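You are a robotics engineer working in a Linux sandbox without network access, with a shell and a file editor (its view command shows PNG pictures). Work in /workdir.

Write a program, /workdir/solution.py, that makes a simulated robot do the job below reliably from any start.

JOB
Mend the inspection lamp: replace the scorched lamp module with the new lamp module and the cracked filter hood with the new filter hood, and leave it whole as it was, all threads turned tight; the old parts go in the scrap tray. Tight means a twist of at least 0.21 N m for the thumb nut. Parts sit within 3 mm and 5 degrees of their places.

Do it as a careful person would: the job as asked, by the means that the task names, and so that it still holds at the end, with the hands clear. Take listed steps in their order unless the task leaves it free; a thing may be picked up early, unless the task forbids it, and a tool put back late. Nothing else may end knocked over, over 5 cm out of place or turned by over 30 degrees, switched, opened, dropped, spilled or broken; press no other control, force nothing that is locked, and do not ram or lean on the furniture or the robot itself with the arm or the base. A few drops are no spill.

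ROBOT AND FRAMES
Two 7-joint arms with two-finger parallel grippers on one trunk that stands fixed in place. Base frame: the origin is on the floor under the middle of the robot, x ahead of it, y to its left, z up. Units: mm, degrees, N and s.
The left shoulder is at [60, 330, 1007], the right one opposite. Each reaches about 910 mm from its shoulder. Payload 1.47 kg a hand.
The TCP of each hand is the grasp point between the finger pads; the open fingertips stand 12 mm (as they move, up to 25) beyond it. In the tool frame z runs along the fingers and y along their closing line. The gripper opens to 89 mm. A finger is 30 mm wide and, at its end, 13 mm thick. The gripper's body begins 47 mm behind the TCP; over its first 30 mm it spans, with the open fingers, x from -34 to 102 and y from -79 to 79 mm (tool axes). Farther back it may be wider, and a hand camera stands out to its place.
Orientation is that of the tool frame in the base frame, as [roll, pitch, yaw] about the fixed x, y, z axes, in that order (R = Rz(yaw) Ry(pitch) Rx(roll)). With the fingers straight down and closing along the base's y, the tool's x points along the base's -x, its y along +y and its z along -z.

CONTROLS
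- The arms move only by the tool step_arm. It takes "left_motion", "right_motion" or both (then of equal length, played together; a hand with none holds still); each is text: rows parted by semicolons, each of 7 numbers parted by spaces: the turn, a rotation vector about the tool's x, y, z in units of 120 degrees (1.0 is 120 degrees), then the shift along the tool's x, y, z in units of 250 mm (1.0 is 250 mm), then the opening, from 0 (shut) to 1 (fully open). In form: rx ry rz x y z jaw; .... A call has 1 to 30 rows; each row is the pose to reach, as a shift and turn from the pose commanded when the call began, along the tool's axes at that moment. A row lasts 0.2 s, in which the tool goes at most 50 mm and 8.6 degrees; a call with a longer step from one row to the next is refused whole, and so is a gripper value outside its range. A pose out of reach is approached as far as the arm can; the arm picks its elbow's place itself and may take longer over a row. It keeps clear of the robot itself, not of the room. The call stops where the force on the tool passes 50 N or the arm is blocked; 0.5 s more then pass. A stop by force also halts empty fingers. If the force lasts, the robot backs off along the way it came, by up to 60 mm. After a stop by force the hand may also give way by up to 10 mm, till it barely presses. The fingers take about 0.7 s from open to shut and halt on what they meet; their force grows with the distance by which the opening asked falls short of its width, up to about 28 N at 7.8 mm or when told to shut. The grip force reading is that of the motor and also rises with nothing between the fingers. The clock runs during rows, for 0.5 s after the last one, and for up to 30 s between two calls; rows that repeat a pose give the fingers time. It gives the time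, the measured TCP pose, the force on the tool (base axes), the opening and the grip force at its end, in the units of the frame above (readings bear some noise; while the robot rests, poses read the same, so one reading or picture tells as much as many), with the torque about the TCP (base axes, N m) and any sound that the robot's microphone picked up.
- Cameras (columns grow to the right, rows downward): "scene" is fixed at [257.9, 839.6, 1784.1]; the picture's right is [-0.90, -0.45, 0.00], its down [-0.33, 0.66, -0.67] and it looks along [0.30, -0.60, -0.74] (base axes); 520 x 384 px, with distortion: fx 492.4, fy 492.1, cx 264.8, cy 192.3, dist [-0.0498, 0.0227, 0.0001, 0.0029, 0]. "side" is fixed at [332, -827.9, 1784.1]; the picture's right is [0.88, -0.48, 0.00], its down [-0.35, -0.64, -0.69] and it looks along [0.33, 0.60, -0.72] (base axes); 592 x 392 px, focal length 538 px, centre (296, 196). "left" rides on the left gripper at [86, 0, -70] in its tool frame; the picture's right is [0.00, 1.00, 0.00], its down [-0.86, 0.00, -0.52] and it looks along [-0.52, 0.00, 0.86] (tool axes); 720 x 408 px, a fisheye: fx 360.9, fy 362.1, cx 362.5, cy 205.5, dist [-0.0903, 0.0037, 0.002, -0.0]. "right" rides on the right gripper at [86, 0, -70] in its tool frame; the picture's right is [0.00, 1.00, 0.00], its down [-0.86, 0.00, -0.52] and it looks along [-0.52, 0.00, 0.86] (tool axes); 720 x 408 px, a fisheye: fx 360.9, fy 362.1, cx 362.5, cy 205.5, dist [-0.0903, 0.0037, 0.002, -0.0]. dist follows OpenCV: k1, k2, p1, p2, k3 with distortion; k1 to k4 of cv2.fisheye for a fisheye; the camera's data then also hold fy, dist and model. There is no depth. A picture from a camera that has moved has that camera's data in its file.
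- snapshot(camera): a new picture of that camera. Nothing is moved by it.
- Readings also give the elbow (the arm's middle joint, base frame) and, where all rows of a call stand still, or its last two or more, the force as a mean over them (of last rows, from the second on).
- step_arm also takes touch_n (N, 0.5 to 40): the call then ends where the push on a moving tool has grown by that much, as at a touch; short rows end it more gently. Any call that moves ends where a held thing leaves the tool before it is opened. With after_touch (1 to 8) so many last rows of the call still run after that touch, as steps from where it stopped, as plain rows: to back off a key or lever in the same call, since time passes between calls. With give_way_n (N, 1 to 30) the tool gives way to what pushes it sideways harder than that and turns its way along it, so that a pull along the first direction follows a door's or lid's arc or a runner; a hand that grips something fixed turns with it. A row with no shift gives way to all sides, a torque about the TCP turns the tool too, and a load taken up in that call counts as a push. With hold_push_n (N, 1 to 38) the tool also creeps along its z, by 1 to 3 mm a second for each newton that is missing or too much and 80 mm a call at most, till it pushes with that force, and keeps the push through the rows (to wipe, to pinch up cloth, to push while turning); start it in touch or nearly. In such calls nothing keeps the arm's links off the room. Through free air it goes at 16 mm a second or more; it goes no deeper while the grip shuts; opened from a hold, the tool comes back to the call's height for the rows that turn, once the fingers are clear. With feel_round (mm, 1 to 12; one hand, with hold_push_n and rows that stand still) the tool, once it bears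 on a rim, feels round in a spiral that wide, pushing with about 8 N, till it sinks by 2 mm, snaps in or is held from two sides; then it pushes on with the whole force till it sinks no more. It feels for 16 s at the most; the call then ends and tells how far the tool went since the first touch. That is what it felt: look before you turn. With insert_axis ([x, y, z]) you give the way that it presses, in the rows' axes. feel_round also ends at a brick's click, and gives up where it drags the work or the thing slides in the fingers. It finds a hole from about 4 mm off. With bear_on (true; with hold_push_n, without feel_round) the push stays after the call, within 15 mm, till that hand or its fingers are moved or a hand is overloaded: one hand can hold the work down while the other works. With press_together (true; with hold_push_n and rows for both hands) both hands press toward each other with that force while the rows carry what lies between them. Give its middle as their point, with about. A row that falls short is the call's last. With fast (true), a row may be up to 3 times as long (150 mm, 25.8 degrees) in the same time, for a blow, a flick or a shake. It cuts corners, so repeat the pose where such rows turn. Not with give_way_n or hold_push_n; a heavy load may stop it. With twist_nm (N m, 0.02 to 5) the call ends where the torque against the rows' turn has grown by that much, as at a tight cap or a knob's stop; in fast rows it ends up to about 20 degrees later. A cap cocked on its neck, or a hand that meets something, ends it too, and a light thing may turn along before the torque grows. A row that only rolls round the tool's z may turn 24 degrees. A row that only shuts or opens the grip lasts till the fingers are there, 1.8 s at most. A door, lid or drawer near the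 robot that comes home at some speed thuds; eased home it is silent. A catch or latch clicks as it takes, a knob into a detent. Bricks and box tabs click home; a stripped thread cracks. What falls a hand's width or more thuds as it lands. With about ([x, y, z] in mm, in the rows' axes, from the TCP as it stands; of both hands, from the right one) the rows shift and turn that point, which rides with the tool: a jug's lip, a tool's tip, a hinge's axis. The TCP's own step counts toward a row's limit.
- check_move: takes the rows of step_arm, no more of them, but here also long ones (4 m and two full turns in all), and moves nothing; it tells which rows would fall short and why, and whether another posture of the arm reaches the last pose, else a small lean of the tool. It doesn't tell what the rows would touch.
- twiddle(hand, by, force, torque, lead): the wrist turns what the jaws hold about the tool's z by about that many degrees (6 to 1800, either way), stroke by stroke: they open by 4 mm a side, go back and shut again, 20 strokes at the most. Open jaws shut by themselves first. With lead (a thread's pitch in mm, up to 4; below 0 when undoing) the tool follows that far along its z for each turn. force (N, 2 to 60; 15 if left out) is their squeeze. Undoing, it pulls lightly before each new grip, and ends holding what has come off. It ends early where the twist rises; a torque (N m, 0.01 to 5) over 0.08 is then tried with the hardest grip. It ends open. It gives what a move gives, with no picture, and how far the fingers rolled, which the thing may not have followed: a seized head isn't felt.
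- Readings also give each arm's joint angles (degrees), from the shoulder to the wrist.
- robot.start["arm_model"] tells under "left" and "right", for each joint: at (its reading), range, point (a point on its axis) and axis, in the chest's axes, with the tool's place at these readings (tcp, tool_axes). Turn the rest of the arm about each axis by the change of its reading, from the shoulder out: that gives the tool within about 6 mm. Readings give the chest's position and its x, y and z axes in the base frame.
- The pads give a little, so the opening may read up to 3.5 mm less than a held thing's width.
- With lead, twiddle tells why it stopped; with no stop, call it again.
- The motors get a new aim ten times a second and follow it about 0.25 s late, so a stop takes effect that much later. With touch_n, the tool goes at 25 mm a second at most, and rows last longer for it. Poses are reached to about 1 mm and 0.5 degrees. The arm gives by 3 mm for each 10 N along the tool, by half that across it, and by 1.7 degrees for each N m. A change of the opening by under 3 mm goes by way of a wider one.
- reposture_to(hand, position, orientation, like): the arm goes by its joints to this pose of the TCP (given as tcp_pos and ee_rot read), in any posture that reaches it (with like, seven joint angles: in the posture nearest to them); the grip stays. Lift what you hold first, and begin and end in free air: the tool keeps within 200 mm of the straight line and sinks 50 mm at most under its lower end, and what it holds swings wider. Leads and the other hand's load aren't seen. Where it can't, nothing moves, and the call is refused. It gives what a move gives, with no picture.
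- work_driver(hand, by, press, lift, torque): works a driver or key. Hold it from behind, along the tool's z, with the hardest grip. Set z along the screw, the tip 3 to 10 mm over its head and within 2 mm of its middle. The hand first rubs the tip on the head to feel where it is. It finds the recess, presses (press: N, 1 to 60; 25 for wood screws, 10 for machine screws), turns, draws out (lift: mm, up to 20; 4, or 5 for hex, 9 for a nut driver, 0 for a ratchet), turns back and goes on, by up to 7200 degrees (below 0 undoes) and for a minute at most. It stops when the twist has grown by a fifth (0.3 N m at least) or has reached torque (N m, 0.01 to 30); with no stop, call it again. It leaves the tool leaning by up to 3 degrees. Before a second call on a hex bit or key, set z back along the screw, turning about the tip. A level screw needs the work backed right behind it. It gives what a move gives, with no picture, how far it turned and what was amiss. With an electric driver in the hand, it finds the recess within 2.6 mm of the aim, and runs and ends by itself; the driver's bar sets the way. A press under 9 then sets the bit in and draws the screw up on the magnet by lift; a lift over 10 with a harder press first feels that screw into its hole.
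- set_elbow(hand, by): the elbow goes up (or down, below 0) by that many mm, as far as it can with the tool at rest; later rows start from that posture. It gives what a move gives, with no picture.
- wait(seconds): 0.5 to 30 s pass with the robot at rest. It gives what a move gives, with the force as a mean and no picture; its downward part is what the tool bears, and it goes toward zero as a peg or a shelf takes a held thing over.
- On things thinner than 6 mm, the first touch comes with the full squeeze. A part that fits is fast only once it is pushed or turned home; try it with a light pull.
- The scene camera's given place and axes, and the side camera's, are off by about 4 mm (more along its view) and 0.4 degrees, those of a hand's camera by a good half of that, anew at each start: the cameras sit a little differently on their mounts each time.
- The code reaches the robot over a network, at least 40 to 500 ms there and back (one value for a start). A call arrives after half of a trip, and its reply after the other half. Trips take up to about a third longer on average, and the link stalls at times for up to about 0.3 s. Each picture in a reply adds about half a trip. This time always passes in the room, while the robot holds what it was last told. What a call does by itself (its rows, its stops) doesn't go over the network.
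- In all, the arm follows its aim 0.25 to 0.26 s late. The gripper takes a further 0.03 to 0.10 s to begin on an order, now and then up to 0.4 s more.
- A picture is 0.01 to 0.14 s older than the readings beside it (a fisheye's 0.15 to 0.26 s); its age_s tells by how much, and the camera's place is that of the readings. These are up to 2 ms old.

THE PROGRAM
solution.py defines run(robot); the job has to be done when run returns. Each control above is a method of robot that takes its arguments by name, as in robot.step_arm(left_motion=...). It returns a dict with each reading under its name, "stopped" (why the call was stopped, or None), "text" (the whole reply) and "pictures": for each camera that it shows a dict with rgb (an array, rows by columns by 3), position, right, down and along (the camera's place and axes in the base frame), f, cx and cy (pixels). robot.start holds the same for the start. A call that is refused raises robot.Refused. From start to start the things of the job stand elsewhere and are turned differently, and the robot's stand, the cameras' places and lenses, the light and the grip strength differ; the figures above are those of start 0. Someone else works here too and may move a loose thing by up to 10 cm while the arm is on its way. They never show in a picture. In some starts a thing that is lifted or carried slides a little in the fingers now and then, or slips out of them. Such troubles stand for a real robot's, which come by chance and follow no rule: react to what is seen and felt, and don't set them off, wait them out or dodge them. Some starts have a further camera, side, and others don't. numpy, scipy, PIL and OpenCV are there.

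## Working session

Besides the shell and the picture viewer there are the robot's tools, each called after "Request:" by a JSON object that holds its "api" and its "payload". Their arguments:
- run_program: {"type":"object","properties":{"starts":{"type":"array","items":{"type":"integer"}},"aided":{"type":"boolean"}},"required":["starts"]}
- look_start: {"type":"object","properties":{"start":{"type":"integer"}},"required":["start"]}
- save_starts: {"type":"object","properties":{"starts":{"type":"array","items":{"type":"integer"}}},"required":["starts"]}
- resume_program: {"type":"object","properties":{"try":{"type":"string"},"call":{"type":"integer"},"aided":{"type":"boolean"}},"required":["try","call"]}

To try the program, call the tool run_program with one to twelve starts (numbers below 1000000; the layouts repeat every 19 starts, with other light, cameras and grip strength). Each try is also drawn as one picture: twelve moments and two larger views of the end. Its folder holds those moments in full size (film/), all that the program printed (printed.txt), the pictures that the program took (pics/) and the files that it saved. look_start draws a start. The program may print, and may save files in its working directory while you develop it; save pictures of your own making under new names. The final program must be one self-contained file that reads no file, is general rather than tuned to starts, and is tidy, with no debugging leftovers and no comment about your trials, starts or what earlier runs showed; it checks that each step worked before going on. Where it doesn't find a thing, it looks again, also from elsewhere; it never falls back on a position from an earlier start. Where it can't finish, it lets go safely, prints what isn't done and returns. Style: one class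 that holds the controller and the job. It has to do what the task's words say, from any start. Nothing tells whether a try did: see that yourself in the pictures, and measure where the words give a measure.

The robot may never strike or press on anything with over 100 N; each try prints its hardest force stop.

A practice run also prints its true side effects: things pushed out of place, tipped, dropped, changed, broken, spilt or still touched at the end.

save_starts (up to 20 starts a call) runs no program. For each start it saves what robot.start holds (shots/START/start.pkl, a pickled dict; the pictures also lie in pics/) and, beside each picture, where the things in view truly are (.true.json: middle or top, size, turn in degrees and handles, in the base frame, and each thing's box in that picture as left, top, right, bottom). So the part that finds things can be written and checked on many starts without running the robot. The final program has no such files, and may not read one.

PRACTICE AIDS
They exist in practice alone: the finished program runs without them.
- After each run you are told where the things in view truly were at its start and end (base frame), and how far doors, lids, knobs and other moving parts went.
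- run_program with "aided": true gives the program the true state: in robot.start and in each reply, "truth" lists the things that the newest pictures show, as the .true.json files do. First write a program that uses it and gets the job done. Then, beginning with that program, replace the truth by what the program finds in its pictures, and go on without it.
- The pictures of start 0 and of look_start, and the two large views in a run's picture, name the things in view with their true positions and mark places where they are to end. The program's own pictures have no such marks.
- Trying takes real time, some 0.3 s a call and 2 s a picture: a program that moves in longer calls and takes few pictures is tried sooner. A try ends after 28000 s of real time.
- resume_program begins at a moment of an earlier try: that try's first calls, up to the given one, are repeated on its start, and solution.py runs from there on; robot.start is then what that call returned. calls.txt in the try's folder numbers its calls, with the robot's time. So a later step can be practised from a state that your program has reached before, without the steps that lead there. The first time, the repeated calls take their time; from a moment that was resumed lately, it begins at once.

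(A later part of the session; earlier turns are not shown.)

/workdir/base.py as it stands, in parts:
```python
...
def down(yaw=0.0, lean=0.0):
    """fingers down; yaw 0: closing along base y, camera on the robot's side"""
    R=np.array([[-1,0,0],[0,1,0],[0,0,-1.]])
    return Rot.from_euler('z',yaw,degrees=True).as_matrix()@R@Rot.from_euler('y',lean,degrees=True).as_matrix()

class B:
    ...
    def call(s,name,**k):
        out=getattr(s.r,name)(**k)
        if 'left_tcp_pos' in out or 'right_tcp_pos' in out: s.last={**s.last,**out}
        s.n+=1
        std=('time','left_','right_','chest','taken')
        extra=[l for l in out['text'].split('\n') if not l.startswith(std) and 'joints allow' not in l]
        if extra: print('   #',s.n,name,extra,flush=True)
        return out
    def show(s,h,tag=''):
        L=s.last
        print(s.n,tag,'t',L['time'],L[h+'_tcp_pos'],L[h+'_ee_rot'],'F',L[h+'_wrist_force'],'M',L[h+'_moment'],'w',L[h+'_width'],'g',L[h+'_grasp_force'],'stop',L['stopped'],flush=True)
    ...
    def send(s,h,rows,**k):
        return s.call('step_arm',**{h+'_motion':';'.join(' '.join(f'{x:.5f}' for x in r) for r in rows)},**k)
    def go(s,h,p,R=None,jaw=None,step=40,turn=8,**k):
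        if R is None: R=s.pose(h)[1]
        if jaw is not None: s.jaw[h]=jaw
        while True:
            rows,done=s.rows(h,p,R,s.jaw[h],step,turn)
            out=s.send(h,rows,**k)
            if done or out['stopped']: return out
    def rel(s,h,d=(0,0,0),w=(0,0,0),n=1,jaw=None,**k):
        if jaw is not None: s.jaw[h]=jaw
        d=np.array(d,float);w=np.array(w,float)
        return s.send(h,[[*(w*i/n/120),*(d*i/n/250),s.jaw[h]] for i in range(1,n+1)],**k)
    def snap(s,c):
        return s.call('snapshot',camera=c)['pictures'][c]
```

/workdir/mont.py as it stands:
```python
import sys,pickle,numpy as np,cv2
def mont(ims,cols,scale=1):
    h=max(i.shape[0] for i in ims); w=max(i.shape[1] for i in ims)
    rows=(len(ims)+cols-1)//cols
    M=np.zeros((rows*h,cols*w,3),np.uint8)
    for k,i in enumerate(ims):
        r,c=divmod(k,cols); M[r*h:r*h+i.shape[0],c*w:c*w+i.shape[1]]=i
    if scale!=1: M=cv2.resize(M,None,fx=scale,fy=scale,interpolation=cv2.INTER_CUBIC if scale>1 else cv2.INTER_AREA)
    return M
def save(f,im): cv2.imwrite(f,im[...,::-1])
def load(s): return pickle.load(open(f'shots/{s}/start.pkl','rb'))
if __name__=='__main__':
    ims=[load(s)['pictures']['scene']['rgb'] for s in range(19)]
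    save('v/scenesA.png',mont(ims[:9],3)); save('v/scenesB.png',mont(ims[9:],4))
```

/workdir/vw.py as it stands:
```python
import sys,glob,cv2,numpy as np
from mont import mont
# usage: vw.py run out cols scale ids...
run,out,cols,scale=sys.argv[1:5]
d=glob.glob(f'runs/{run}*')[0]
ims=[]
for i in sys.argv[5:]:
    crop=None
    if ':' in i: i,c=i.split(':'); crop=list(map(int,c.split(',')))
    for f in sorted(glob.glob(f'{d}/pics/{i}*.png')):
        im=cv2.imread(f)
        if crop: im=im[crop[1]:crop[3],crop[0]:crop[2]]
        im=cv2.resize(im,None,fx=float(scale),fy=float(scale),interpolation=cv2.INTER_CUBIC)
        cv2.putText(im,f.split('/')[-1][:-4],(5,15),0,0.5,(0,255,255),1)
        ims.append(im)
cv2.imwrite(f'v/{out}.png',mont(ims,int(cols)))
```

```bash
cd /workdir; cut -c1-330 runs/006*/printed.txt; ls runs/006*/pics
```

```text
4  t 12.3 [530.2, -183.1, 899.8] [-179.9, 0.2, -89.7] F [-0.4, 0.4, 0.5] M [0.0, -0.01, -0.02] w 39.3 g 0.1 stop None
time: 12.3
left_tcp_pos: [400.4, 378.4, 1049.7]
left_ee_rot: [-180.0, 0.0, -179.9]
left_wrist_force: [-0.3, -0.5, 0.3]
left_moment: [0.01, -0.02, 0.01]
left_width: 89.1
left_grasp_force: 0.0
left_joint angles: [35.5, -33.0, -33.3, 127.8, -17.7, 81.1, -170.5]
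left_elbow: [-23.8, 425.9, 1276.5]
right_tcp_pos: [530.2, -183.1, 899.8]
right_ee_rot: [-179.9, 0.2, -89.7]
right_wrist_force: [-0.4, 0.4, 0.5]
right_moment: [0.0, -0.01, -0.02]
right_width: 39.3
right_grasp_force: 0.1
right_joint angles: [152.8, -12.1, -133.4, 118.1, -10.7, 53.9, 114.8]
right_elbow: [163.5, -340.0, 1288.9]
right joints allow a turn about the tool's z of: [60.0, -320.0]
chest position: [-0.1, 0.1, 1006.9]
chest axes: [[1.0, 0.0, 0.0], [0.0, 1.0, 0.0], [0.0, 0.0, 1.0]]
6  t 14.8 [529.8, -183.4, 837.5] [-179.9, -0.3, -89.8] F [0.3, -0.5, 0.2] M [-0.01, 0.02, -0.02] w 39.3 g 0.0 stop None
    [([530.0, 13.0, 819.0], -90.0, 0), ([530.0, -183.0, 819.0], -90.0, 0), ([530.0, -85.0, 782.0], -90.0, 0)]
8 grip t 17.0 [529.9, -183.4, 837.6] [-179.9, -0.3, -89.8] F [-0.4, -0.1, 0.8] M [-0.03, 0.0, -0.01] w 27.8 g 27.2 stop None
9 turn t 18.7 [530.7, -182.8, 838.0] [179.9, -0.1, 0.4] F [0.2, 2.3, 0.2] M [-0.02, 0.0, 0.02] w 27.8 g 27.6 stop None
10 turn t 20.2 [529.7, -182.2, 838.3] [179.9, 0.0, 90.4] F [-0.7, 5.2, 0.4] M [0.01, 0.0, 0.03] w 27.8 g 27.5 stop None
11 turn t 21.6 [529.0, -182.9, 838.6] [179.9, 0.0, -179.5] F [-2.7, 3.9, 0.0] M [0.27, 0.02, 0.02] w 27.8 g 27.2 stop None
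[127.3, -57.4, -95.7, 117.1, -62.2, 71.3, -122.4]
12 pull t 22.5 [529.0, -182.9, 838.6] [179.9, 0.0, -179.5] F [-1.9, 3.7, -3.0] M [0.25, 0.05, 0.0] w 27.8 g 27.4 stop None
15 back t 28.0 [530.1, -184.0, 838.7] [-179.9, -0.1, -90.2] F [-0.4, -0.8, -1.3] M [0.07, -0.03, 0.05] w 40.0 g 0.1 stop None
16 grip t 29.8 [529.8, -183.5, 839.1] [-179.9, -0.1, -89.9] F [-0.5, 2.6, -0.4] M [-0.03, -0.01, 0.01] w 28.0 g 27.5 stop None
17 turn t 31.2 [530.6, -182.9, 839.5] [180.0, 0.0, 0.4] F [0.2, 4.1, 0.6] M [0.03, -0.07, 0.01] w 28.0 g 27.7 stop None
18 turn t 32.7 [529.8, -182.3, 839.9] [179.8, -0.2, 90.5] F [-0.9, 5.5, 0.5] M [-0.03, 0.03, -0.02] w 28.0 g 27.4 stop None
19 turn t 34.2 [529.0, -183.0, 840.2] [180.0, 0.0, -179.6] F [-4.1, 3.3, 0.4] M [0.18, 0.07, -0.03] w 28.0 g 27.1 stop None
[127.3, -57.7, -95.3, 116.9, -62.3, 71.8, -122.3]
20 pull t 35.0 [529.0, -183.0, 840.2] [180.0, 0.0, -179.6] F [-3.7, 3.0, -2.3] M [0.17, 0.02, -0.02] w 28.0 g 27.6 stop None
23 back t 40.9 [530.5, -184.2, 840.0] [-179.8, -0.2, -90.0] F [0.0, -0.1, 0.3] M [0.0, 0.0, -0.04] w 40.0 g 0.1 stop None
24 grip t 42.7 [529.7, -184.1, 840.1] [-180.0, -0.3, -89.8] F [-3.5, -0.4, 1.4] M [-0.02, -0.03, 0.01] w 28.2 g 27.0 stop None
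25 turn t 44.1 [531.0, -182.7, 840.2] [179.9, -0.2, 0.5] F [2.6, 2.3, 0.3] M [0.09, -0.16, -0.04] w 28.2 g 27.9 stop None
26 turn t 45.8 [529.7, -182.1, 840.5] [179.9, 0.0, 90.7] F [0.0, 4.7, -0.1] M [-0.07, 0.03, -0.05] w 28.2 g 27.5 stop None
27 turn t 47.3 [528.7, -182.9, 841.1] [-180.0, -0.1, -179.3] F [-3.1, 2.9, -0.3] M [0.06, 0.01, -0.02] w 28.2 g 27.5 stop None
[127.2, -58.1, -94.9, 116.9, -62.6, 72.3, -122.4]
28 pull t 48.2 [528.7, -182.9, 841.1] [179.9, -0.1, -179.3] F [-1.7, 3.3, -2.1] M [0.03, -0.02, 0.0] w 28.2 g 27.4 stop None
31 back t 54.0 [530.3, -183.9, 841.5] [-179.9, 0.0, -89.9] F [0.6, 0.7, -0.2] M [0.01, -0.02, 0.02] w 40.0 g 0.0 stop None
32 grip t 55.6 [529.6, -184.0, 841.4] [-180.0, -0.1, -89.7] F [-0.9, 0.8, 1.3] M [-0.02, 0.03, 0.02] w 28.1 g 27.8 stop None
33 turn t 57.2 [530.8, -182.9, 841.7] [180.0, -0.1, 0.5] F [2.1, 2.3, 0.7] M [0.04, -0.14, 0.05] w 28.1 g 27.3 stop None
34 turn t 58.7 [529.6, -182.0, 841.9] [179.8, 0.0, 90.7] F [0.6, 4.6, 0.9] M [0.06, -0.03, -0.02] w 28.1 g 27.7 stop None
35 turn t 60.1 [528.8, -183.2, 842.4] [179.9, -0.1, -179.8] F [-3.8, 2.8, 1.3] M [-0.01, -0.03, -0.01] w 28.1 g 27.7 stop None
[127.1, -58.5, -94.6, 116.7, -62.7, 72.9, -121.9]
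36 pull t 61.0 [528.8, -183.1, 842.4] [-179.9, -0.1, -179.6] F [-1.5, 3.4, -2.7] M [0.18, 0.0, -0.03] w 28.1 g 27.2 stop None
39 back t 66.2 [530.3, -183.5, 842.0] [179.8, 0.0, -89.8] F [0.3, 0.0, 0.1] M [0.0, -0.01, 0.01] w 40.1 g 0.1 stop None
40 grip t 67.9 [529.4, -183.8, 841.9] [179.8, 0.0, -89.6] F [-2.6, -0.7, 1.5] M [-0.03, 0.19, -0.01] w 28.0 g 27.3 stop None
41 turn t 69.4 [530.2, -183.0, 842.1] [179.8, -0.3, 0.5] F [-0.3, 2.7, 1.1] M [-0.07, -0.02, 0.01] w 28.0 g 27.7 stop None
42 turn t 71.0 [529.6, -182.1, 842.3] [179.8, 0.0, 90.5] F [-0.3, 4.8, 0.3] M [0.06, -0.02, -0.04] w 28.0 g 27.7 stop None
43 turn t 72.7 [528.6, -183.2, 842.6] [-180.0, -0.1, -179.4] F [-3.8, 3.3, 0.6] M [0.0, -0.01, -0.04] w 28.0 g 26.4 stop None
[127.1, -58.3, -94.6, 116.8, -62.6, 72.7, -122.3]
44 pull t 73.5 [528.6, -183.2, 842.6] [-180.0, -0.1, -179.4] F [-2.4, 4.6, -1.5] M [0.0, -0.07, -0.02] w 28.0 g 27.6 stop None
47 back t 79.4 [530.5, -183.3, 842.7] [179.8, -0.1, -90.3] F [-1.1, 0.3, 0.4] M [-0.01, 0.0, -0.01] w 40.0 g 0.0 stop None
48 grip t 81.0 [529.4, -183.0, 842.7] [179.8, 0.0, -89.9] F [-2.9, 0.7, 1.5] M [-0.01, 0.17, -0.01] w 28.1 g 28.3 stop None
49 turn t 82.5 [529.3, -182.9, 843.0] [179.8, -0.1, 0.3] F [-4.0, 0.6, 0.8] M [0.03, -0.02, -0.05] w 28.1 g 27.6 stop None
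50 turn t 84.0 [529.3, -183.1, 843.5] [179.9, 0.2, 90.4] F [-2.6, 0.5, -0.3] M [0.04, 0.0, -0.06] w 28.1 g 27.4 stop None
51 turn t 85.5 [529.4, -183.2, 843.8] [180.0, 0.0, -179.8] F [-3.7, 1.1, 0.8] M [0.02, 0.02, 0.0] w 28.1 g 27.8 stop None
[127.1, -58.4, -94.4, 116.7, -62.7, 72.9, -121.9]
52 pull t 86.3 [529.3, -183.2, 843.8] [179.9, 0.1, -179.8] F [0.0, 2.3, -2.2] M [0.04, 0.02, -0.02] w 28.1 g 27.6 stop None
    [([530.0, 13.0, 819.0], -90.0, 0), ([529.0, -183.0, 825.0], 91.0, 0), ([530.0, -85.0, 782.0], -90.0, 0)]
56 back t 92.2 [529.9, -184.0, 843.4] [-180.0, 0.0, -90.1] F [0.3, -0.3, -0.4] M [-0.01, 0.0, -0.01] w 39.9 g 0.1 stop None
57 grip t 93.9 [529.4, -183.4, 843.7] [179.8, 0.0, -89.7] F [-3.6, 0.9, 0.9] M [0.03, 0.02, -0.03] w 28.2 g 27.5 stop None
58 turn t 95.5 [529.5, -183.2, 844.0] [179.9, -0.1, 0.3] F [-0.9, 2.0, 0.1] M [-0.02, 0.03, 0.0] w 28.2 g 28.1 stop None
59 turn t 97.0 [529.1, -182.8, 844.4] [-180.0, -0.1, 90.3] F [-4.6, 3.1, 0.5] M [0.0, -0.03, -0.03] w 28.2 g 28.1 stop None
60 turn t 98.4 [528.9, -183.0, 844.7] [179.9, 0.1, -179.6] F [-3.5, 2.3, 0.1] M [0.03, -0.02, -0.01] w 28.2 g 28.2 stop None
[126.8, -58.5, -94.1, 116.8, -62.8, 72.9, -122.0]
61 pull t 99.3 [528.9, -183.0, 844.7] [179.9, 0.1, -179.6] F [-2.1, 3.1, -2.4] M [0.05, -0.01, -0.03] w 28.2 g 27.7 stop None
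    [([530.0, 13.0, 819.0], -90.0, 0), ([529.0, -183.0, 826.0], 1.0, 0), ([530.0, -85.0, 782.0], -90.0, 0)]
65 back t 105.5 [530.6, -184.3, 844.8] [180.0, -0.1, -90.2] F [-0.6, 0.7, 0.6] M [-0.03, 0.05, 0.01] w 40.2 g 0.0 stop None
66 grip t 107.0 [529.3, -183.4, 844.6] [179.8, -0.1, -89.9] F [-3.0, 0.1, 1.8] M [0.02, 0.03, -0.03] w 28.3 g 27.3 stop None
67 turn t 108.7 [529.4, -183.2, 845.0] [179.8, -0.1, 0.6] F [-2.8, 0.9, 1.1] M [0.0, -0.02, -0.03] w 28.3 g 27.4 stop None
68 turn t 110.1 [528.9, -182.8, 845.2] [179.9, 0.2, 90.7] F [-3.5, 1.5, 0.1] M [0.01, 0.05, -0.01] w 28.3 g 27.6 stop None
69 turn t 111.6 [528.7, -183.1, 845.5] [179.9, 0.0, -179.5] F [-3.8, 1.6, -1.1] M [-0.04, 0.01, 0.01] w 28.3 g 27.4 stop None
[126.9, -58.5, -94.1, 116.7, -62.6, 73.1, -122.1]
70 pull t 112.5 [528.7, -183.1, 845.5] [179.9, 0.0, -179.5] F [-3.7, 3.4, -1.5] M [0.03, 0.03, -0.02] w 28.3 g 27.9 stop None
    [([530.0, 13.0, 819.0], -90.0, 0), ([529.0, -183.0, 826.0], -89.0, 0), ([530.0, -85.0, 782.0], -90.0, 0)]
74 back t 118.6 [530.0, -184.2, 845.3] [179.9, -0.1, -90.1] F [0.0, 0.2, -0.4] M [0.01, 0.0, 0.01] w 40.1 g 0.1 stop None
75 grip t 120.2 [529.0, -184.2, 845.3] [179.9, -0.1, -89.8] F [-3.2, -0.2, 0.8] M [-0.02, 0.21, -0.01] w 27.9 g 27.7 stop None
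76 turn t 121.7 [530.1, -183.5, 845.3] [179.7, -0.2, 0.3] F [-1.0, 0.8, 0.1] M [0.0, 0.01, -0.02] w 27.9 g 28.0 stop None
77 turn t 123.2 [529.4, -182.4, 846.4] [-179.9, -0.2, 90.7] F [-3.0, 3.2, 0.8] M [0.07, 0.08, 0.01] w 27.9 g 27.8 stop None
78 turn t 124.7 [528.4, -183.3, 845.7] [-179.9, -0.4, -179.5] F [-5.1, 2.2, -0.1] M [0.06, 0.11, 0.0] w 27.9 g 27.6 stop None
[127.1, -58.6, -94.1, 116.4, -62.3, 73.6, -122.3]
79 pull t 125.5 [528.3, -183.0, 846.4] [-179.8, -0.2, -179.3] F [-5.3, 1.5, -0.3] M [0.07, 0.09, 0.02] w 27.9 g 27.7 stop None
    [([530.0, 13.0, 819.0], -90.0, 0), ([529.0, -183.0, 827.0], -178.0, 0), ([529.0, -85.0, 782.0], -90.0, 0)]
    [([530.0, 13.0, 819.0], -90.0, 0), ([529.0, -183.0, 827.0], -178.0, 0), ([529.0, -85.0, 782.0], -90.0, 0)]
000_left.json
000_left.png
000_right.json
000_right.png
000_scene.json
000_scene.png
000_side.json
000_side.png
009_right.json
009_right.png
067_right.json
067_right.png
078_right.json
078_right.png
089_right.json
089_right.png
100_right.json
100_right.png
101_right.json
101_right.png
```

```bash
cd /workdir; cat >> base.py <<'E'
    def tr(s,h,*names):
        o=s.call('snapshot',camera=h)
        print('   ',[(t['name'][:14],t['centre'],t['yaw'],t['tilt']) for t in o['truth'] if any(n in t['name'] for n in names)])
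        return o['truth']
    def exact(s,h,p,R=None,**k):
        s.go(h,p,R,**k); s.go(h,p,R,**k)
    def stroke(s,h,deg,lead,shut=0.22):
        n=int(np.ceil(abs(deg)/23))
        rows=[[0,0,0,0,0,0,shut]]+[[0,0,deg*i/n/120,0,0,lead*deg/360*i/n/250,shut] for i in range(1,n+1)]
        s.jaw[h]=shut
        return rows
E
cat > solution.py <<'E'
import sys,os
sys.path.insert(0,'/workdir')
from base import *
def run(robot):
    b=B(robot); h='right'; b.jaw[h]=0.22
    b.rel(h,(0,0,-5),n=5,touch_n=5); b.show(h,'pull'); b.tr(h,'nut')
    if b.last['stopped']:
        b.rel(h,(0,0,2)); b.rel(h,jaw=0.45); b.rel(h,(0,0,0),(0,0,270),n=12)
        b.send(h,b.stroke(h,-270,1.25)); b.rel(h,(0,0,-5),n=5,touch_n=5); b.show(h,'pull'); b.tr(h,'nut')
    b.rel(h,(0,0,-25),n=5,touch_n=8); b.show(h,'up'); b.tr(h,'nut')
    b.go(h,[530,-183,890],down(0)); b.tr(h,'nut')
    b.go(h,[440,-280,890],down(0)); b.go(h,[440,-280,780]); b.rel(h,(0,0,20),n=10,touch_n=4); b.show(h,'set'); b.tr(h,'nut')
    b.rel(h,jaw=0.5); b.rel(h,(0,0,-50),n=2); b.tr(h,'nut')
    b.go(h,[440,-280,900]); b.go(h,[530,-183,900]); b.go(h,[530,-183,850]); b.tr(h,'nut'); b.go(h,[450,-350,1000])
    h='left'
    N=np.array([529.5,13,0.])
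    b.go(h,N+[0,0,900],down(0),jaw=0.45)
    b.exact(h,N+[0,0,838],down(-30),step=15); b.show(h)
    for k in range(10):
        b.send(h,b.stroke(h,-270,1.25))
        if k>=5:
            b.rel(h,(0,0,-5),n=5,touch_n=5); b.show(h,f'pull{k}'); b.tr(h,'nut')
            if not b.last['stopped']: break
            b.rel(h,(0,0,1.5))
        b.rel(h,jaw=0.45); b.rel(h,(0,0,0),(0,0,270),n=12)
    b.rel(h,(0,0,-25),n=5,touch_n=8); b.show(h,'up')
    b.go(h,[530,13,890],down(120)); b.go(h,[530,13,890],down(0))
    b.go(h,[430,60,890],down(0)); b.go(h,[430,60,780]); b.rel(h,(0,0,20),n=10,touch_n=4); b.show(h,'set'); b.tr(h,'nut')
    b.rel(h,jaw=0.5); b.rel(h,(0,0,-50),n=2); b.tr(h,'nut','housing')
    b.go(h,[430,60,950]); b.go(h,[400,380,1000])
E
```

```text
(no output)
```

Request:
{"api": "resume_program", "payload": {"try": "006_start18", "call": 80, "aided": true}}

```text
start 18: the program ran to its end; ended at 246 s after 69 calls; force stops 1, the hardest at 50 N; side effects: none; picture: runs/007_start18/film.png
truly, at the start (base frame, mm): filter hood middle [517.0, 180.0, 751.0], turned -129.0 degrees; lamp module middle [437.0, -188.0, 751.0], turned 71.0 degrees; thumb nut middle [530.0, 13.0, 819.0], turned -90.0 degrees; thumb nut middle [530.0, -183.0, 819.0], turned -90.0 degrees; cracked filter hood middle [530.0, -85.0, 799.0], turned -90.0 degrees; tray top [585.0, -332.0, 744.0], turned -102.0 degrees; scrap tray middle [585.0, -332.0, 752.0], turned -102.0 degrees; lamp housing middle [530.0, -85.0, 782.0], turned -90.0 degrees; lamp leaflet middle [757.0, 46.0, 873.0], turned -99.0 degrees
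truly, at the end (base frame, mm): filter hood middle [518.0, 182.0, 751.0], turned -130.0 degrees; lamp module middle [437.0, -188.0, 751.0], turned 71.0 degrees; thumb nut middle [430.0, 61.0, 749.0], turned -60.0 degrees; thumb nut middle [428.0, -279.0, 749.0], turned -80.0 degrees; cracked filter hood middle [529.0, -85.0, 799.0], turned -90.0 degrees; tray top [587.0, -333.0, 744.0], turned -102.0 degrees; blue last forepart middle [496.0, 395.0, 751.0], turned -180.0 degrees; scrap tray middle [587.0, -333.0, 752.0], turned -102.0 degrees; yellow last heel middle [579.0, 485.0, 774.0], turned -180.0 degrees; green last forepart middle [502.0, 570.0, 751.0], turned -180.0 degrees; lamp housing middle [529.0, -85.0, 782.0], turned -90.0 degrees; orange instep block middle [655.0, 395.0, 763.0], turned -180.0 degrees; yellow instep block middle [659.0, 480.0, 763.0], turned -180.0 degrees; orange last heel middle [686.0, 570.0, 774.0], turned -180.0 degrees
tops so far: 1, the hardest at 50 N', "stopped in row 4 (left hand): the force on the tool changed by as much as was asked; the commanded pose now lies on the row's line, as far along as the tool got"]
50 pull7 t 212.8 [528.3, 12.4, 842.3] [180.0, 0.3, 60.4] F [-3.8, -0.1, 0.6] M [-0.01, -0.01, 0.04] w 28.0 g 27.3 stop stopped in row 4 (left hand): the force on the tool changed by as much as was asked; the commanded pose now lies on the row's line, as far along as the tool got
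    [('thumb nut', [529.0, 13.0, 826.0], -89.0, 0), ('thumb nut', [428.0, -279.0, 749.0], -80.0, 0)]
   # 52 step_arm ['stops so far: 1, the hardest at 50 N']
   # 53 step_arm ['stops so far: 1, the hardest at 50 N']
   # 54 step_arm ['stops so far: 1, the hardest at 50 N']
   # 55 step_arm ['stops so far: 1, the hardest at 50 N']
   # 56 step_arm ['stops so far: 1, the hardest at 50 N']
56 pull8 t 223.7 [529.0, 13.1, 846.6] [-179.9, 0.3, 60.3] F [-0.8, 0.1, -1.6] M [-0.03, -0.01, 0.0] w 28.1 g 27.4 stop None
    [('thumb nut', [529.0, 14.0, 832.0], -179.0, 0), ('thumb nut', [428.0, -279.0, 749.0], -80.0, 0)]
   # 58 step_arm ['stops so far: 1, the hardest at 50 N']
58 up t 225.7 [529.3, 12.7, 872.1] [-179.9, 0.3, 60.3] F [-0.4, 0.0, -0.7] M [0.01, -0.01, -0.02] w 28.1 g 27.3 stop None
   # 59 step_arm ['stops so far: 1, the hardest at 50 N']
   # 60 step_arm ['stops so far: 1, the hardest at 50 N']
   # 61 step_arm ['stops so far: 1, the hardest at 50 N']
   # 62 step_arm ['stops so far: 1, the hardest at 50 N']
   # 63 step_arm ['stops so far: 1, the hardest at 50 N', "stopped in row 10 (left hand): the force on the tool changed by as much as was asked; the commanded pose now lies on the row's line, as far along as the tool got"]
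63 set t 238.5 [430.7, 61.0, 765.2] [180.0, -0.1, -179.9] F [0.4, -0.4, 1.8] M [-0.03, 0.02, -0.01] w 28.1 g 27.2 stop stopped in row 10 (left hand): the force on the tool changed by as much as was asked; the commanded pose now lies on the row's line, as far along as the tool got
    [('thumb nut', [430.0, 61.0, 750.0], -59.0, 0), ('thumb nut', [428.0, -279.0, 749.0], -80.0, 0)]
   # 65 step_arm ['stops so far: 1, the hardest at 50 N']
   # 66 step_arm ['stops so far: 1, the hardest at 50 N']
    [('thumb nut', [430.0, 61.0, 749.0], -60.0, 0), ('thumb nut', [428.0, -279.0, 749.0], -80.0, 0), ('lamp housing', [529.0, -85.0, 782.0], -90.0, 0)]
   # 68 step_arm ['stops so far: 1, the hardest at 50 N']
   # 69 step_arm ['stops so far: 1, the hardest at 50 N']
```

```bash
cd /workdir; grep -v "^   #.*\['stops so far: 1, the hardest at 50 N'\]" runs/007*/printed.txt | cut -c1-300 | head -32; ls runs/007*/pics | grep png | tr '\n' ' '; sed -i "s/std=('time',/std=('stops so far','time',/" base.py
```

```text
1 pull t 125.4 [528.5, -183.4, 849.8] [-180.0, -0.6, -179.5] F [-3.6, 3.0, -3.5] M [0.06, 0.13, 0.0] w 28.3 g 27.4 stop None
    [('thumb nut', [530.0, 13.0, 819.0], -90.0, 0), ('thumb nut', [530.0, -184.0, 830.0], -179.0, 0)]
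3 up t 127.3 [530.0, -183.8, 876.3] [-179.8, -0.1, -179.8] F [0.6, -0.3, -1.1] M [0.01, 0.01, -0.02] w 28.3 g 27.6 stop None
    [('thumb nut', [530.0, 13.0, 819.0], -90.0, 0), ('thumb nut', [532.0, -184.0, 857.0], -179.0, 0)]
    [('thumb nut', [530.0, 13.0, 819.0], -90.0, 0), ('thumb nut', [532.0, -184.0, 871.0], -179.0, 0)]
   # 8 step_arm ['stops so far: 1, the hardest at 50 N', 'stopped in row 3 (right hand): the force on the tool passed its limit at 50 N (the readings are from after the stop); the commanded pose is now the measured one']
   # 9 step_arm ['stops so far: 1, the hardest at 50 N', "stopped in row 3 (right hand): the force on the tool changed by as much as was asked; the commanded pose now lies on the row's line, as far along as the tool got"]
9 set t 132.9 [439.7, -281.4, 789.4] [-179.7, -0.4, 180.0] F [-0.5, -0.1, 1.2] M [-0.07, 0.0, -0.03] w 28.3 g 27.0 stop stopped in row 3 (right hand): the force on the tool changed by as much as was asked; the commanded pose now lies on the row's line, as far along as the tool got
    [('thumb nut', [530.0, 13.0, 819.0], -90.0, 0), ('thumb nut', [441.0, -282.0, 770.0], -179.0, 0)]
    [('thumb nut', [530.0, 13.0, 819.0], -90.0, 0), ('thumb nut', [428.0, -279.0, 749.0], -80.0, 0)]
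    [('thumb nut', [530.0, 13.0, 819.0], -90.0, 0), ('thumb nut', [428.0, -279.0, 749.0], -80.0, 0)]
21  t 148.2 [529.4, 13.9, 837.8] [179.9, -0.1, 150.0] F [-0.7, -0.5, 1.1] M [0.02, -0.01, 0.03] w 40.1 g 0.0 stop None
   # 38 step_arm ['stops so far: 1, the hardest at 50 N', "stopped in row 5 (left hand): the force on the tool changed by as much as was asked; the commanded pose now lies on the row's line, as far along as the tool got"]
38 pull5 t 191.8 [529.1, 13.5, 842.7] [179.9, 0.1, 60.4] F [-0.2, -0.9, -0.7] M [0.02, 0.03, 0.01] w 28.0 g 27.6 stop stopped in row 5 (left hand): the force on the tool changed by as much as was asked; the commanded pose now lies on the row's line, as far along as the tool got
    [('thumb nut', [529.0, 13.0, 825.0], 91.0, 0), ('thumb nut', [428.0, -279.0, 749.0], -80.0, 0)]
   # 44 step_arm ['stops so far: 1, the hardest at 50 N', "stopped in row 5 (left hand): the force on the tool changed by as much as was asked; the commanded pose now lies on the row's line, as far along as the tool got"]
44 pull6 t 202.4 [528.8, 13.0, 842.7] [180.0, 0.1, 60.2] F [-1.3, -0.7, -2.6] M [0.02, 0.02, 0.02] w 27.8 g 27.3 stop stopped in row 5 (left hand): the force on the tool changed by as much as was asked; the commanded pose now lies on the row's line, as far along as the tool got
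    [('thumb nut', [529.0, 13.0, 826.0], 1.0, 0), ('thumb nut', [428.0, -279.0, 749.0], -80.0, 0)]
   # 50 step_arm ['stops so far: 1, the hardest at 50 N', "stopped in row 4 (left hand): the force on the tool changed by as much as was asked; the commanded pose now lies on the row's line, as far along as the tool got"]
50 pull7 t 212.8 [528.3, 12.4, 842.3] [180.0, 0.3, 60.4] F [-3.8, -0.1, 0.6] M [-0.01, -0.01, 0.04] w 28.0 g 27.3 stop stopped in row 4 (left hand): the force on the tool changed by as much as was asked; the commanded pose now lies on the row's line, as far along as the tool got
    [('thumb nut', [529.0, 13.0, 826.0], -89.0, 0), ('thumb nut', [428.0, -279.0, 749.0], -80.0, 0)]
56 pull8 t 223.7 [529.0, 13.1, 846.6] [-179.9, 0.3, 60.3] F [-0.8, 0.1, -1.6] M [-0.03, -0.01, 0.0] w 28.1 g 27.4 stop None
    [('thumb nut', [529.0, 14.0, 832.0], -179.0, 0), ('thumb nut', [428.0, -279.0, 749.0], -80.0, 0)]
58 up t 225.7 [529.3, 12.7, 872.1] [-179.9, 0.3, 60.3] F [-0.4, 0.0, -0.7] M [0.01, -0.01, -0.02] w 28.1 g 27.3 stop None
   # 63 step_arm ['stops so far: 1, the hardest at 50 N', "stopped in row 10 (left hand): the force on the tool changed by as much as was asked; the commanded pose now lies on the row's line, as far along as the tool got"]
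63 set t 238.5 [430.7, 61.0, 765.2] [180.0, -0.1, -179.9] F [0.4, -0.4, 1.8] M [-0.03, 0.02, -0.01] w 28.1 g 27.2 stop stopped in row 10 (left hand): the force on the tool changed by as much as was asked; the commanded pose now lies on the row's line, as far along as the tool got
    [('thumb nut', [430.0, 61.0, 750.0], -59.0, 0), ('thumb nut', [428.0, -279.0, 749.0], -80.0, 0)]
    [('thumb nut', [430.0, 61.0, 749.0], -60.0, 0), ('thumb nut', [428.0, -279.0, 749.0], -80.0, 0), ('lamp housing', [529.0, -85.0, 782.0], -90.0, 0)]
103_right.png 105_right.png 107_right.png 112_right.png 115_right.png 119_right.png 146_left.png 153_left.png 160_left.png 167_left.png 175_left.png 178_left.png 
```

View /workdir/runs/007_start18/film.png

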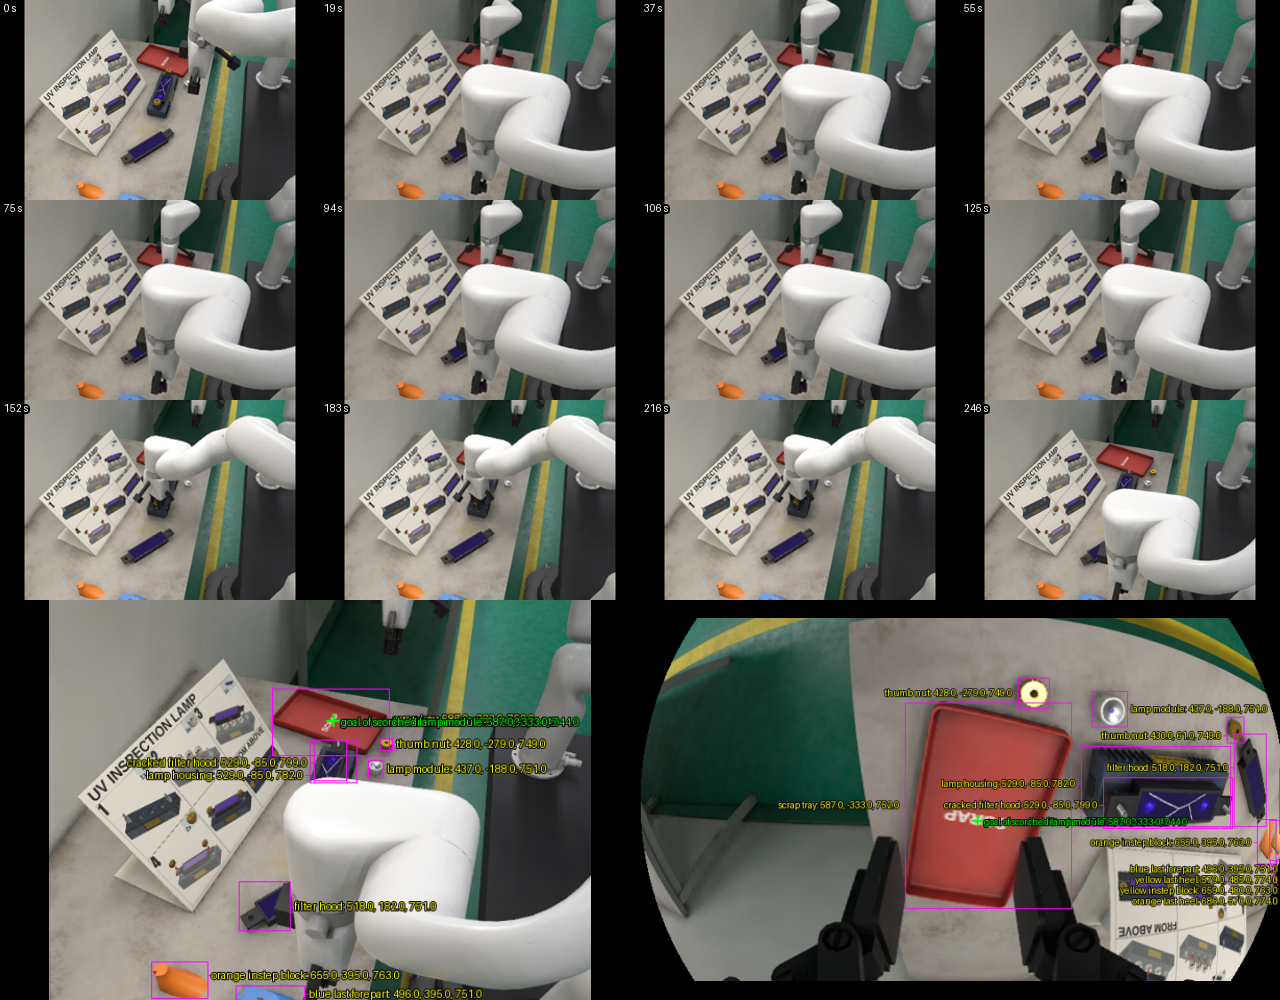

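```bash
cd /workdir; cat > solution.py <<'E'
import sys,os
sys.path.insert(0,'/workdir')
from base import *
def run(robot):
    b=B(robot); h='right'
    H=np.array([529.3,-85,0.])
    b.go(h,H+[0,0,900],down(0),jaw=0.8); b.snap(h)
    b.go(h,H+[0,0,900],down(-90)); b.snap(h)
    b.exact(h,H+[0,0,850]); b.snap(h); b.exact(h,H+[0,0,816],step=10); b.show(h)
    b.rel(h,jaw=0.3); b.show(h,'grip'); b.tr(h,'cracked')
    b.rel(h,(0,0,-30),n=10,touch_n=10); b.show(h,'up'); b.rel(h,(0,0,-40),n=2); o=b.call('wait',seconds=2); print(o['right_mean force']); b.tr(h,'cracked','module')
    b.go(h,[587,-333,890],down(-12)); b.go(h,[587,-333,785]);  b.rel(h,(0,0,20),n=10,touch_n=5); b.show(h,'set'); 
    b.rel(h,jaw=0.8); b.rel(h,(0,0,-100),n=3); b.tr(h,'cracked')
    b.go(h,H+[0,0,890],down(0),jaw=1); b.tr(h,'module','housing')
    b.go(h,H+[60,0,890],down(0)); b.snap(h)
    b.go(h,H+[0,0,850],down(0)); b.snap(h)
    b.go(h,H+[0,0,870],down(-90),jaw=0.5); b.snap(h)
    b.exact(h,H+[0,0,830]); b.snap(h)
E
```

```text
(no output)
```

Request:
{"api": "resume_program", "payload": {"try": "007_start18", "call": 69, "aided": true}}

```text
start 18: the program ran to its end; ended at 146 s after 32 calls; force stops 0; side effects: ul body was pushed out of place; picture: runs/008_start18/film.png
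truly, at the start (base frame, mm): filter hood middle [517.0, 180.0, 751.0], turned -129.0 degrees; lamp module middle [437.0, -188.0, 751.0], turned 71.0 degrees; thumb nut middle [530.0, 13.0, 819.0], turned -90.0 degrees; thumb nut middle [530.0, -183.0, 819.0], turned -90.0 degrees; cracked filter hood middle [530.0, -85.0, 799.0], turned -90.0 degrees; tray top [585.0, -332.0, 744.0], turned -102.0 degrees; scrap tray middle [585.0, -332.0, 752.0], turned -102.0 degrees; lamp housing middle [530.0, -85.0, 782.0], turned -90.0 degrees; lamp leaflet middle [757.0, 46.0, 873.0], turned -99.0 degrees
truly, at the end (base frame, mm): filter hood middle [517.0, 180.0, 751.0], turned -129.0 degrees; lamp module middle [427.0, -201.0, 751.0], turned 61.0 degrees; thumb nut middle [468.0, -302.0, 823.0], turned -11.0 degrees; thumb nut middle [660.0, -341.0, 830.0], turned -13.0 degrees; cracked filter hood middle [564.0, -322.0, 803.0], turned -12.0 degrees; tray top [571.0, -331.0, 744.0], turned -100.0 degrees; lamp housing middle [564.0, -322.0, 786.0], turned -12.0 degrees; lamp leaflet middle [757.0, 46.0, 873.0], turned -99.0 degrees; scrap tray middle [571.0, -331.0, 752.0], turned -100.0 degrees; blue last forepart middle [496.0, 395.0, 751.0], turned -180.0 degrees; yellow last heel middle [579.0, 485.0, 774.0], turned -180.0 degrees; green last forepart middle [502.0, 570.0, 751.0], turned -180.0 degrees; orange instep block middle [655.0, 395.0, 763.0], turned -180.0 degrees; yellow instep block middle [659.0, 480.0, 763.0], turned -180.0 degrees; orange last heel middle [686.0, 570.0, 774.0], turned -180.0 degrees
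9  t 118.4 [529.1, -85.0, 816.3] [180.0, 0.0, 89.7] F [0.0, -0.3, -0.8] M [-0.02, 0.02, 0.01] w 70.8 g 0.1 stop None
10 grip t 119.6 [531.2, -85.4, 817.6] [179.7, 0.0, 89.8] F [5.5, 0.1, -0.2] M [0.01, -0.01, 0.1] w 50.5 g 27.9 stop None
    [('cracked filter', [531.0, -55.0, 799.0], -89.0, 0)]
   # 12 step_arm ["stopped in row 3 (right hand): the force on the tool changed by as much as was asked; the commanded pose now lies on the row's line, as far along as the tool got"]
12 up t 121.2 [530.2, -85.9, 817.5] [179.9, -0.1, 89.7] F [-2.1, -0.9, -2.2] M [0.05, -0.11, -0.02] w 50.5 g 27.8 stop stopped in row 3 (right hand): the force on the tool changed by as much as was asked; the commanded pose now lies on the row's line, as far along as the tool got
[-0.03, 0.1, -21.8]
    [('lamp module', [437.0, -188.0, 751.0], 71.0, 0), ('cracked filter', [528.0, -59.0, 826.0], -90.0, 15)]
   # 18 step_arm ["stopped in row 3 (right hand): the force on the tool changed by as much as was asked; the commanded pose now lies on the row's line, as far along as the tool got"]
18 set t 131.2 [596.1, -328.4, 818.1] [179.6, 0.4, 168.3] F [-2.1, -0.1, -14.2] M [-0.2, -0.15, -0.14] w 49.8 g 28.2 stop stopped in row 3 (right hand): the force on the tool changed by as much as was asked; the commanded pose now lies on the row's line, as far along as the tool got
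    [('cracked filter', [564.0, -322.0, 803.0], -12.0, 0)]
    [('lamp module', [427.0, -201.0, 751.0], 61.0, 0), ('lamp housing', [564.0, -322.0, 786.0], -12.0, 0)]
```

```bash
cd /workdir; tail -2 runs/007*/calls.txt
```

```text
148 243.0 s step_arm
149 245.5 s step_arm
```

Request:
{"api": "resume_program", "payload": {"try": "007_start18", "call": 149, "aided": true}}

```text
start 18: the program ran to its end; ended at 288 s after 32 calls; force stops 1, the hardest at 50 N; side effects: none; picture: runs/009_start18/film.png
truly, at the start (base frame, mm): filter hood middle [517.0, 180.0, 751.0], turned -129.0 degrees; lamp module middle [437.0, -188.0, 751.0], turned 71.0 degrees; thumb nut middle [530.0, 13.0, 819.0], turned -90.0 degrees; thumb nut middle [530.0, -183.0, 819.0], turned -90.0 degrees; cracked filter hood middle [530.0, -85.0, 799.0], turned -90.0 degrees; tray top [585.0, -332.0, 744.0], turned -102.0 degrees; scrap tray middle [585.0, -332.0, 752.0], turned -102.0 degrees; lamp housing middle [530.0, -85.0, 782.0], turned -90.0 degrees; lamp leaflet middle [757.0, 46.0, 873.0], turned -99.0 degrees
truly, at the end (base frame, mm): filter hood middle [519.0, 182.0, 751.0], turned -130.0 degrees; lamp module middle [529.0, -33.0, 789.0], turned -90.0 degrees; lamp module middle [437.0, -188.0, 751.0], turned 71.0 degrees; lamp module middle [529.0, -137.0, 789.0], turned -90.0 degrees; thumb nut middle [431.0, 62.0, 749.0], turned -60.0 degrees; thumb nut middle [443.0, -282.0, 749.0], turned 180.0 degrees; scorched lamp module middle [529.0, -85.0, 789.0], turned -90.0 degrees; cracked filter hood middle [588.0, -333.0, 755.0], turned -12.0 degrees; tray top [586.0, -332.0, 744.0], turned -102.0 degrees; lamp housing middle [529.0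, -85.0, 782.0], turned -90.0 degrees; lamp leaflet middle [757.0, 46.0, 873.0], turned -99.0 degrees; scrap tray middle [586.0, -332.0, 752.0], turned -102.0 degrees; blue last forepart middle [496.0, 395.0, 751.0], turned -180.0 degrees; yellow last heel middle [579.0, 485.0, 774.0], turned -180.0 degrees; green last forepart middle [502.0, 570.0, 751.0], turned -180.0 degrees; orange instep block middle [655.0, 395.0, 763.0], turned -180.0 degrees
9  t 258.9 [529.3, -84.9, 816.0] [179.9, -0.2, 90.3] F [0.5, 0.2, 0.6] M [0.01, -0.01, 0.0] w 71.1 g 0.0 stop None
10 grip t 260.2 [529.3, -84.9, 816.0] [179.9, -0.2, 90.3] F [0.0, -0.1, 1.7] M [0.08, 0.02, -0.02] w 50.1 g 27.9 stop None
    [('cracked filter', [529.0, -85.0, 799.0], -90.0, 0)]
12 up t 263.1 [529.7, -85.0, 846.1] [179.9, -0.2, 90.2] F [0.7, -1.5, -0.7] M [-0.03, 0.01, -0.02] w 50.1 g 28.2 stop None
[0.01, -0.06, -1.22]
    [('lamp module', [437.0, -188.0, 751.0], 71.0, 0), ('cracked filter', [529.0, -84.0, 869.0], -90.0, 0)]
   # 18 step_arm ["stopped in row 10 (right hand): the force on the tool changed by as much as was asked; the commanded pose now lies on the row's line, as far along as the tool got"]
18 set t 273.8 [587.7, -332.4, 772.1] [-179.8, -0.2, 168.2] F [-0.2, 0.1, 0.0] M [-0.05, 0.03, -0.03] w 50.1 g 28.2 stop stopped in row 10 (right hand): the force on the tool changed by as much as was asked; the commanded pose now lies on the row's line, as far along as the tool got
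    [('cracked filter', [588.0, -333.0, 755.0], -12.0, 0)]
    [('lamp module', [529.0, -33.0, 789.0], -90.0, 0), ('lamp module', [437.0, -188.0, 751.0], 71.0, 0), ('lamp module', [529.0, -137.0, 789.0], -90.0, 0), ('scorched lamp ', [529.0, -85.0, 789.0], -90.0, 0), ('lamp housing', [529.0, -85.0, 782.0], -90.0, 0)]
```

```bash
cd /workdir; ls runs/009*/pics | grep png | tr '\n' ' '; tail -1 runs/009*/calls.txt; python3 vw.py 009 a 2 1.3 $(ls runs/009*/pics | grep png | sed 's/_.*//' | sed -n '3,5p;7,11p')
```

```text
185_right.png 187_right.png 190_right.png 194_right.png 199_right.png 205_right.png 208_right.png 210_right.png 212_right.png 214_right.png 217_right.png 181 287.5 s snapshot
```

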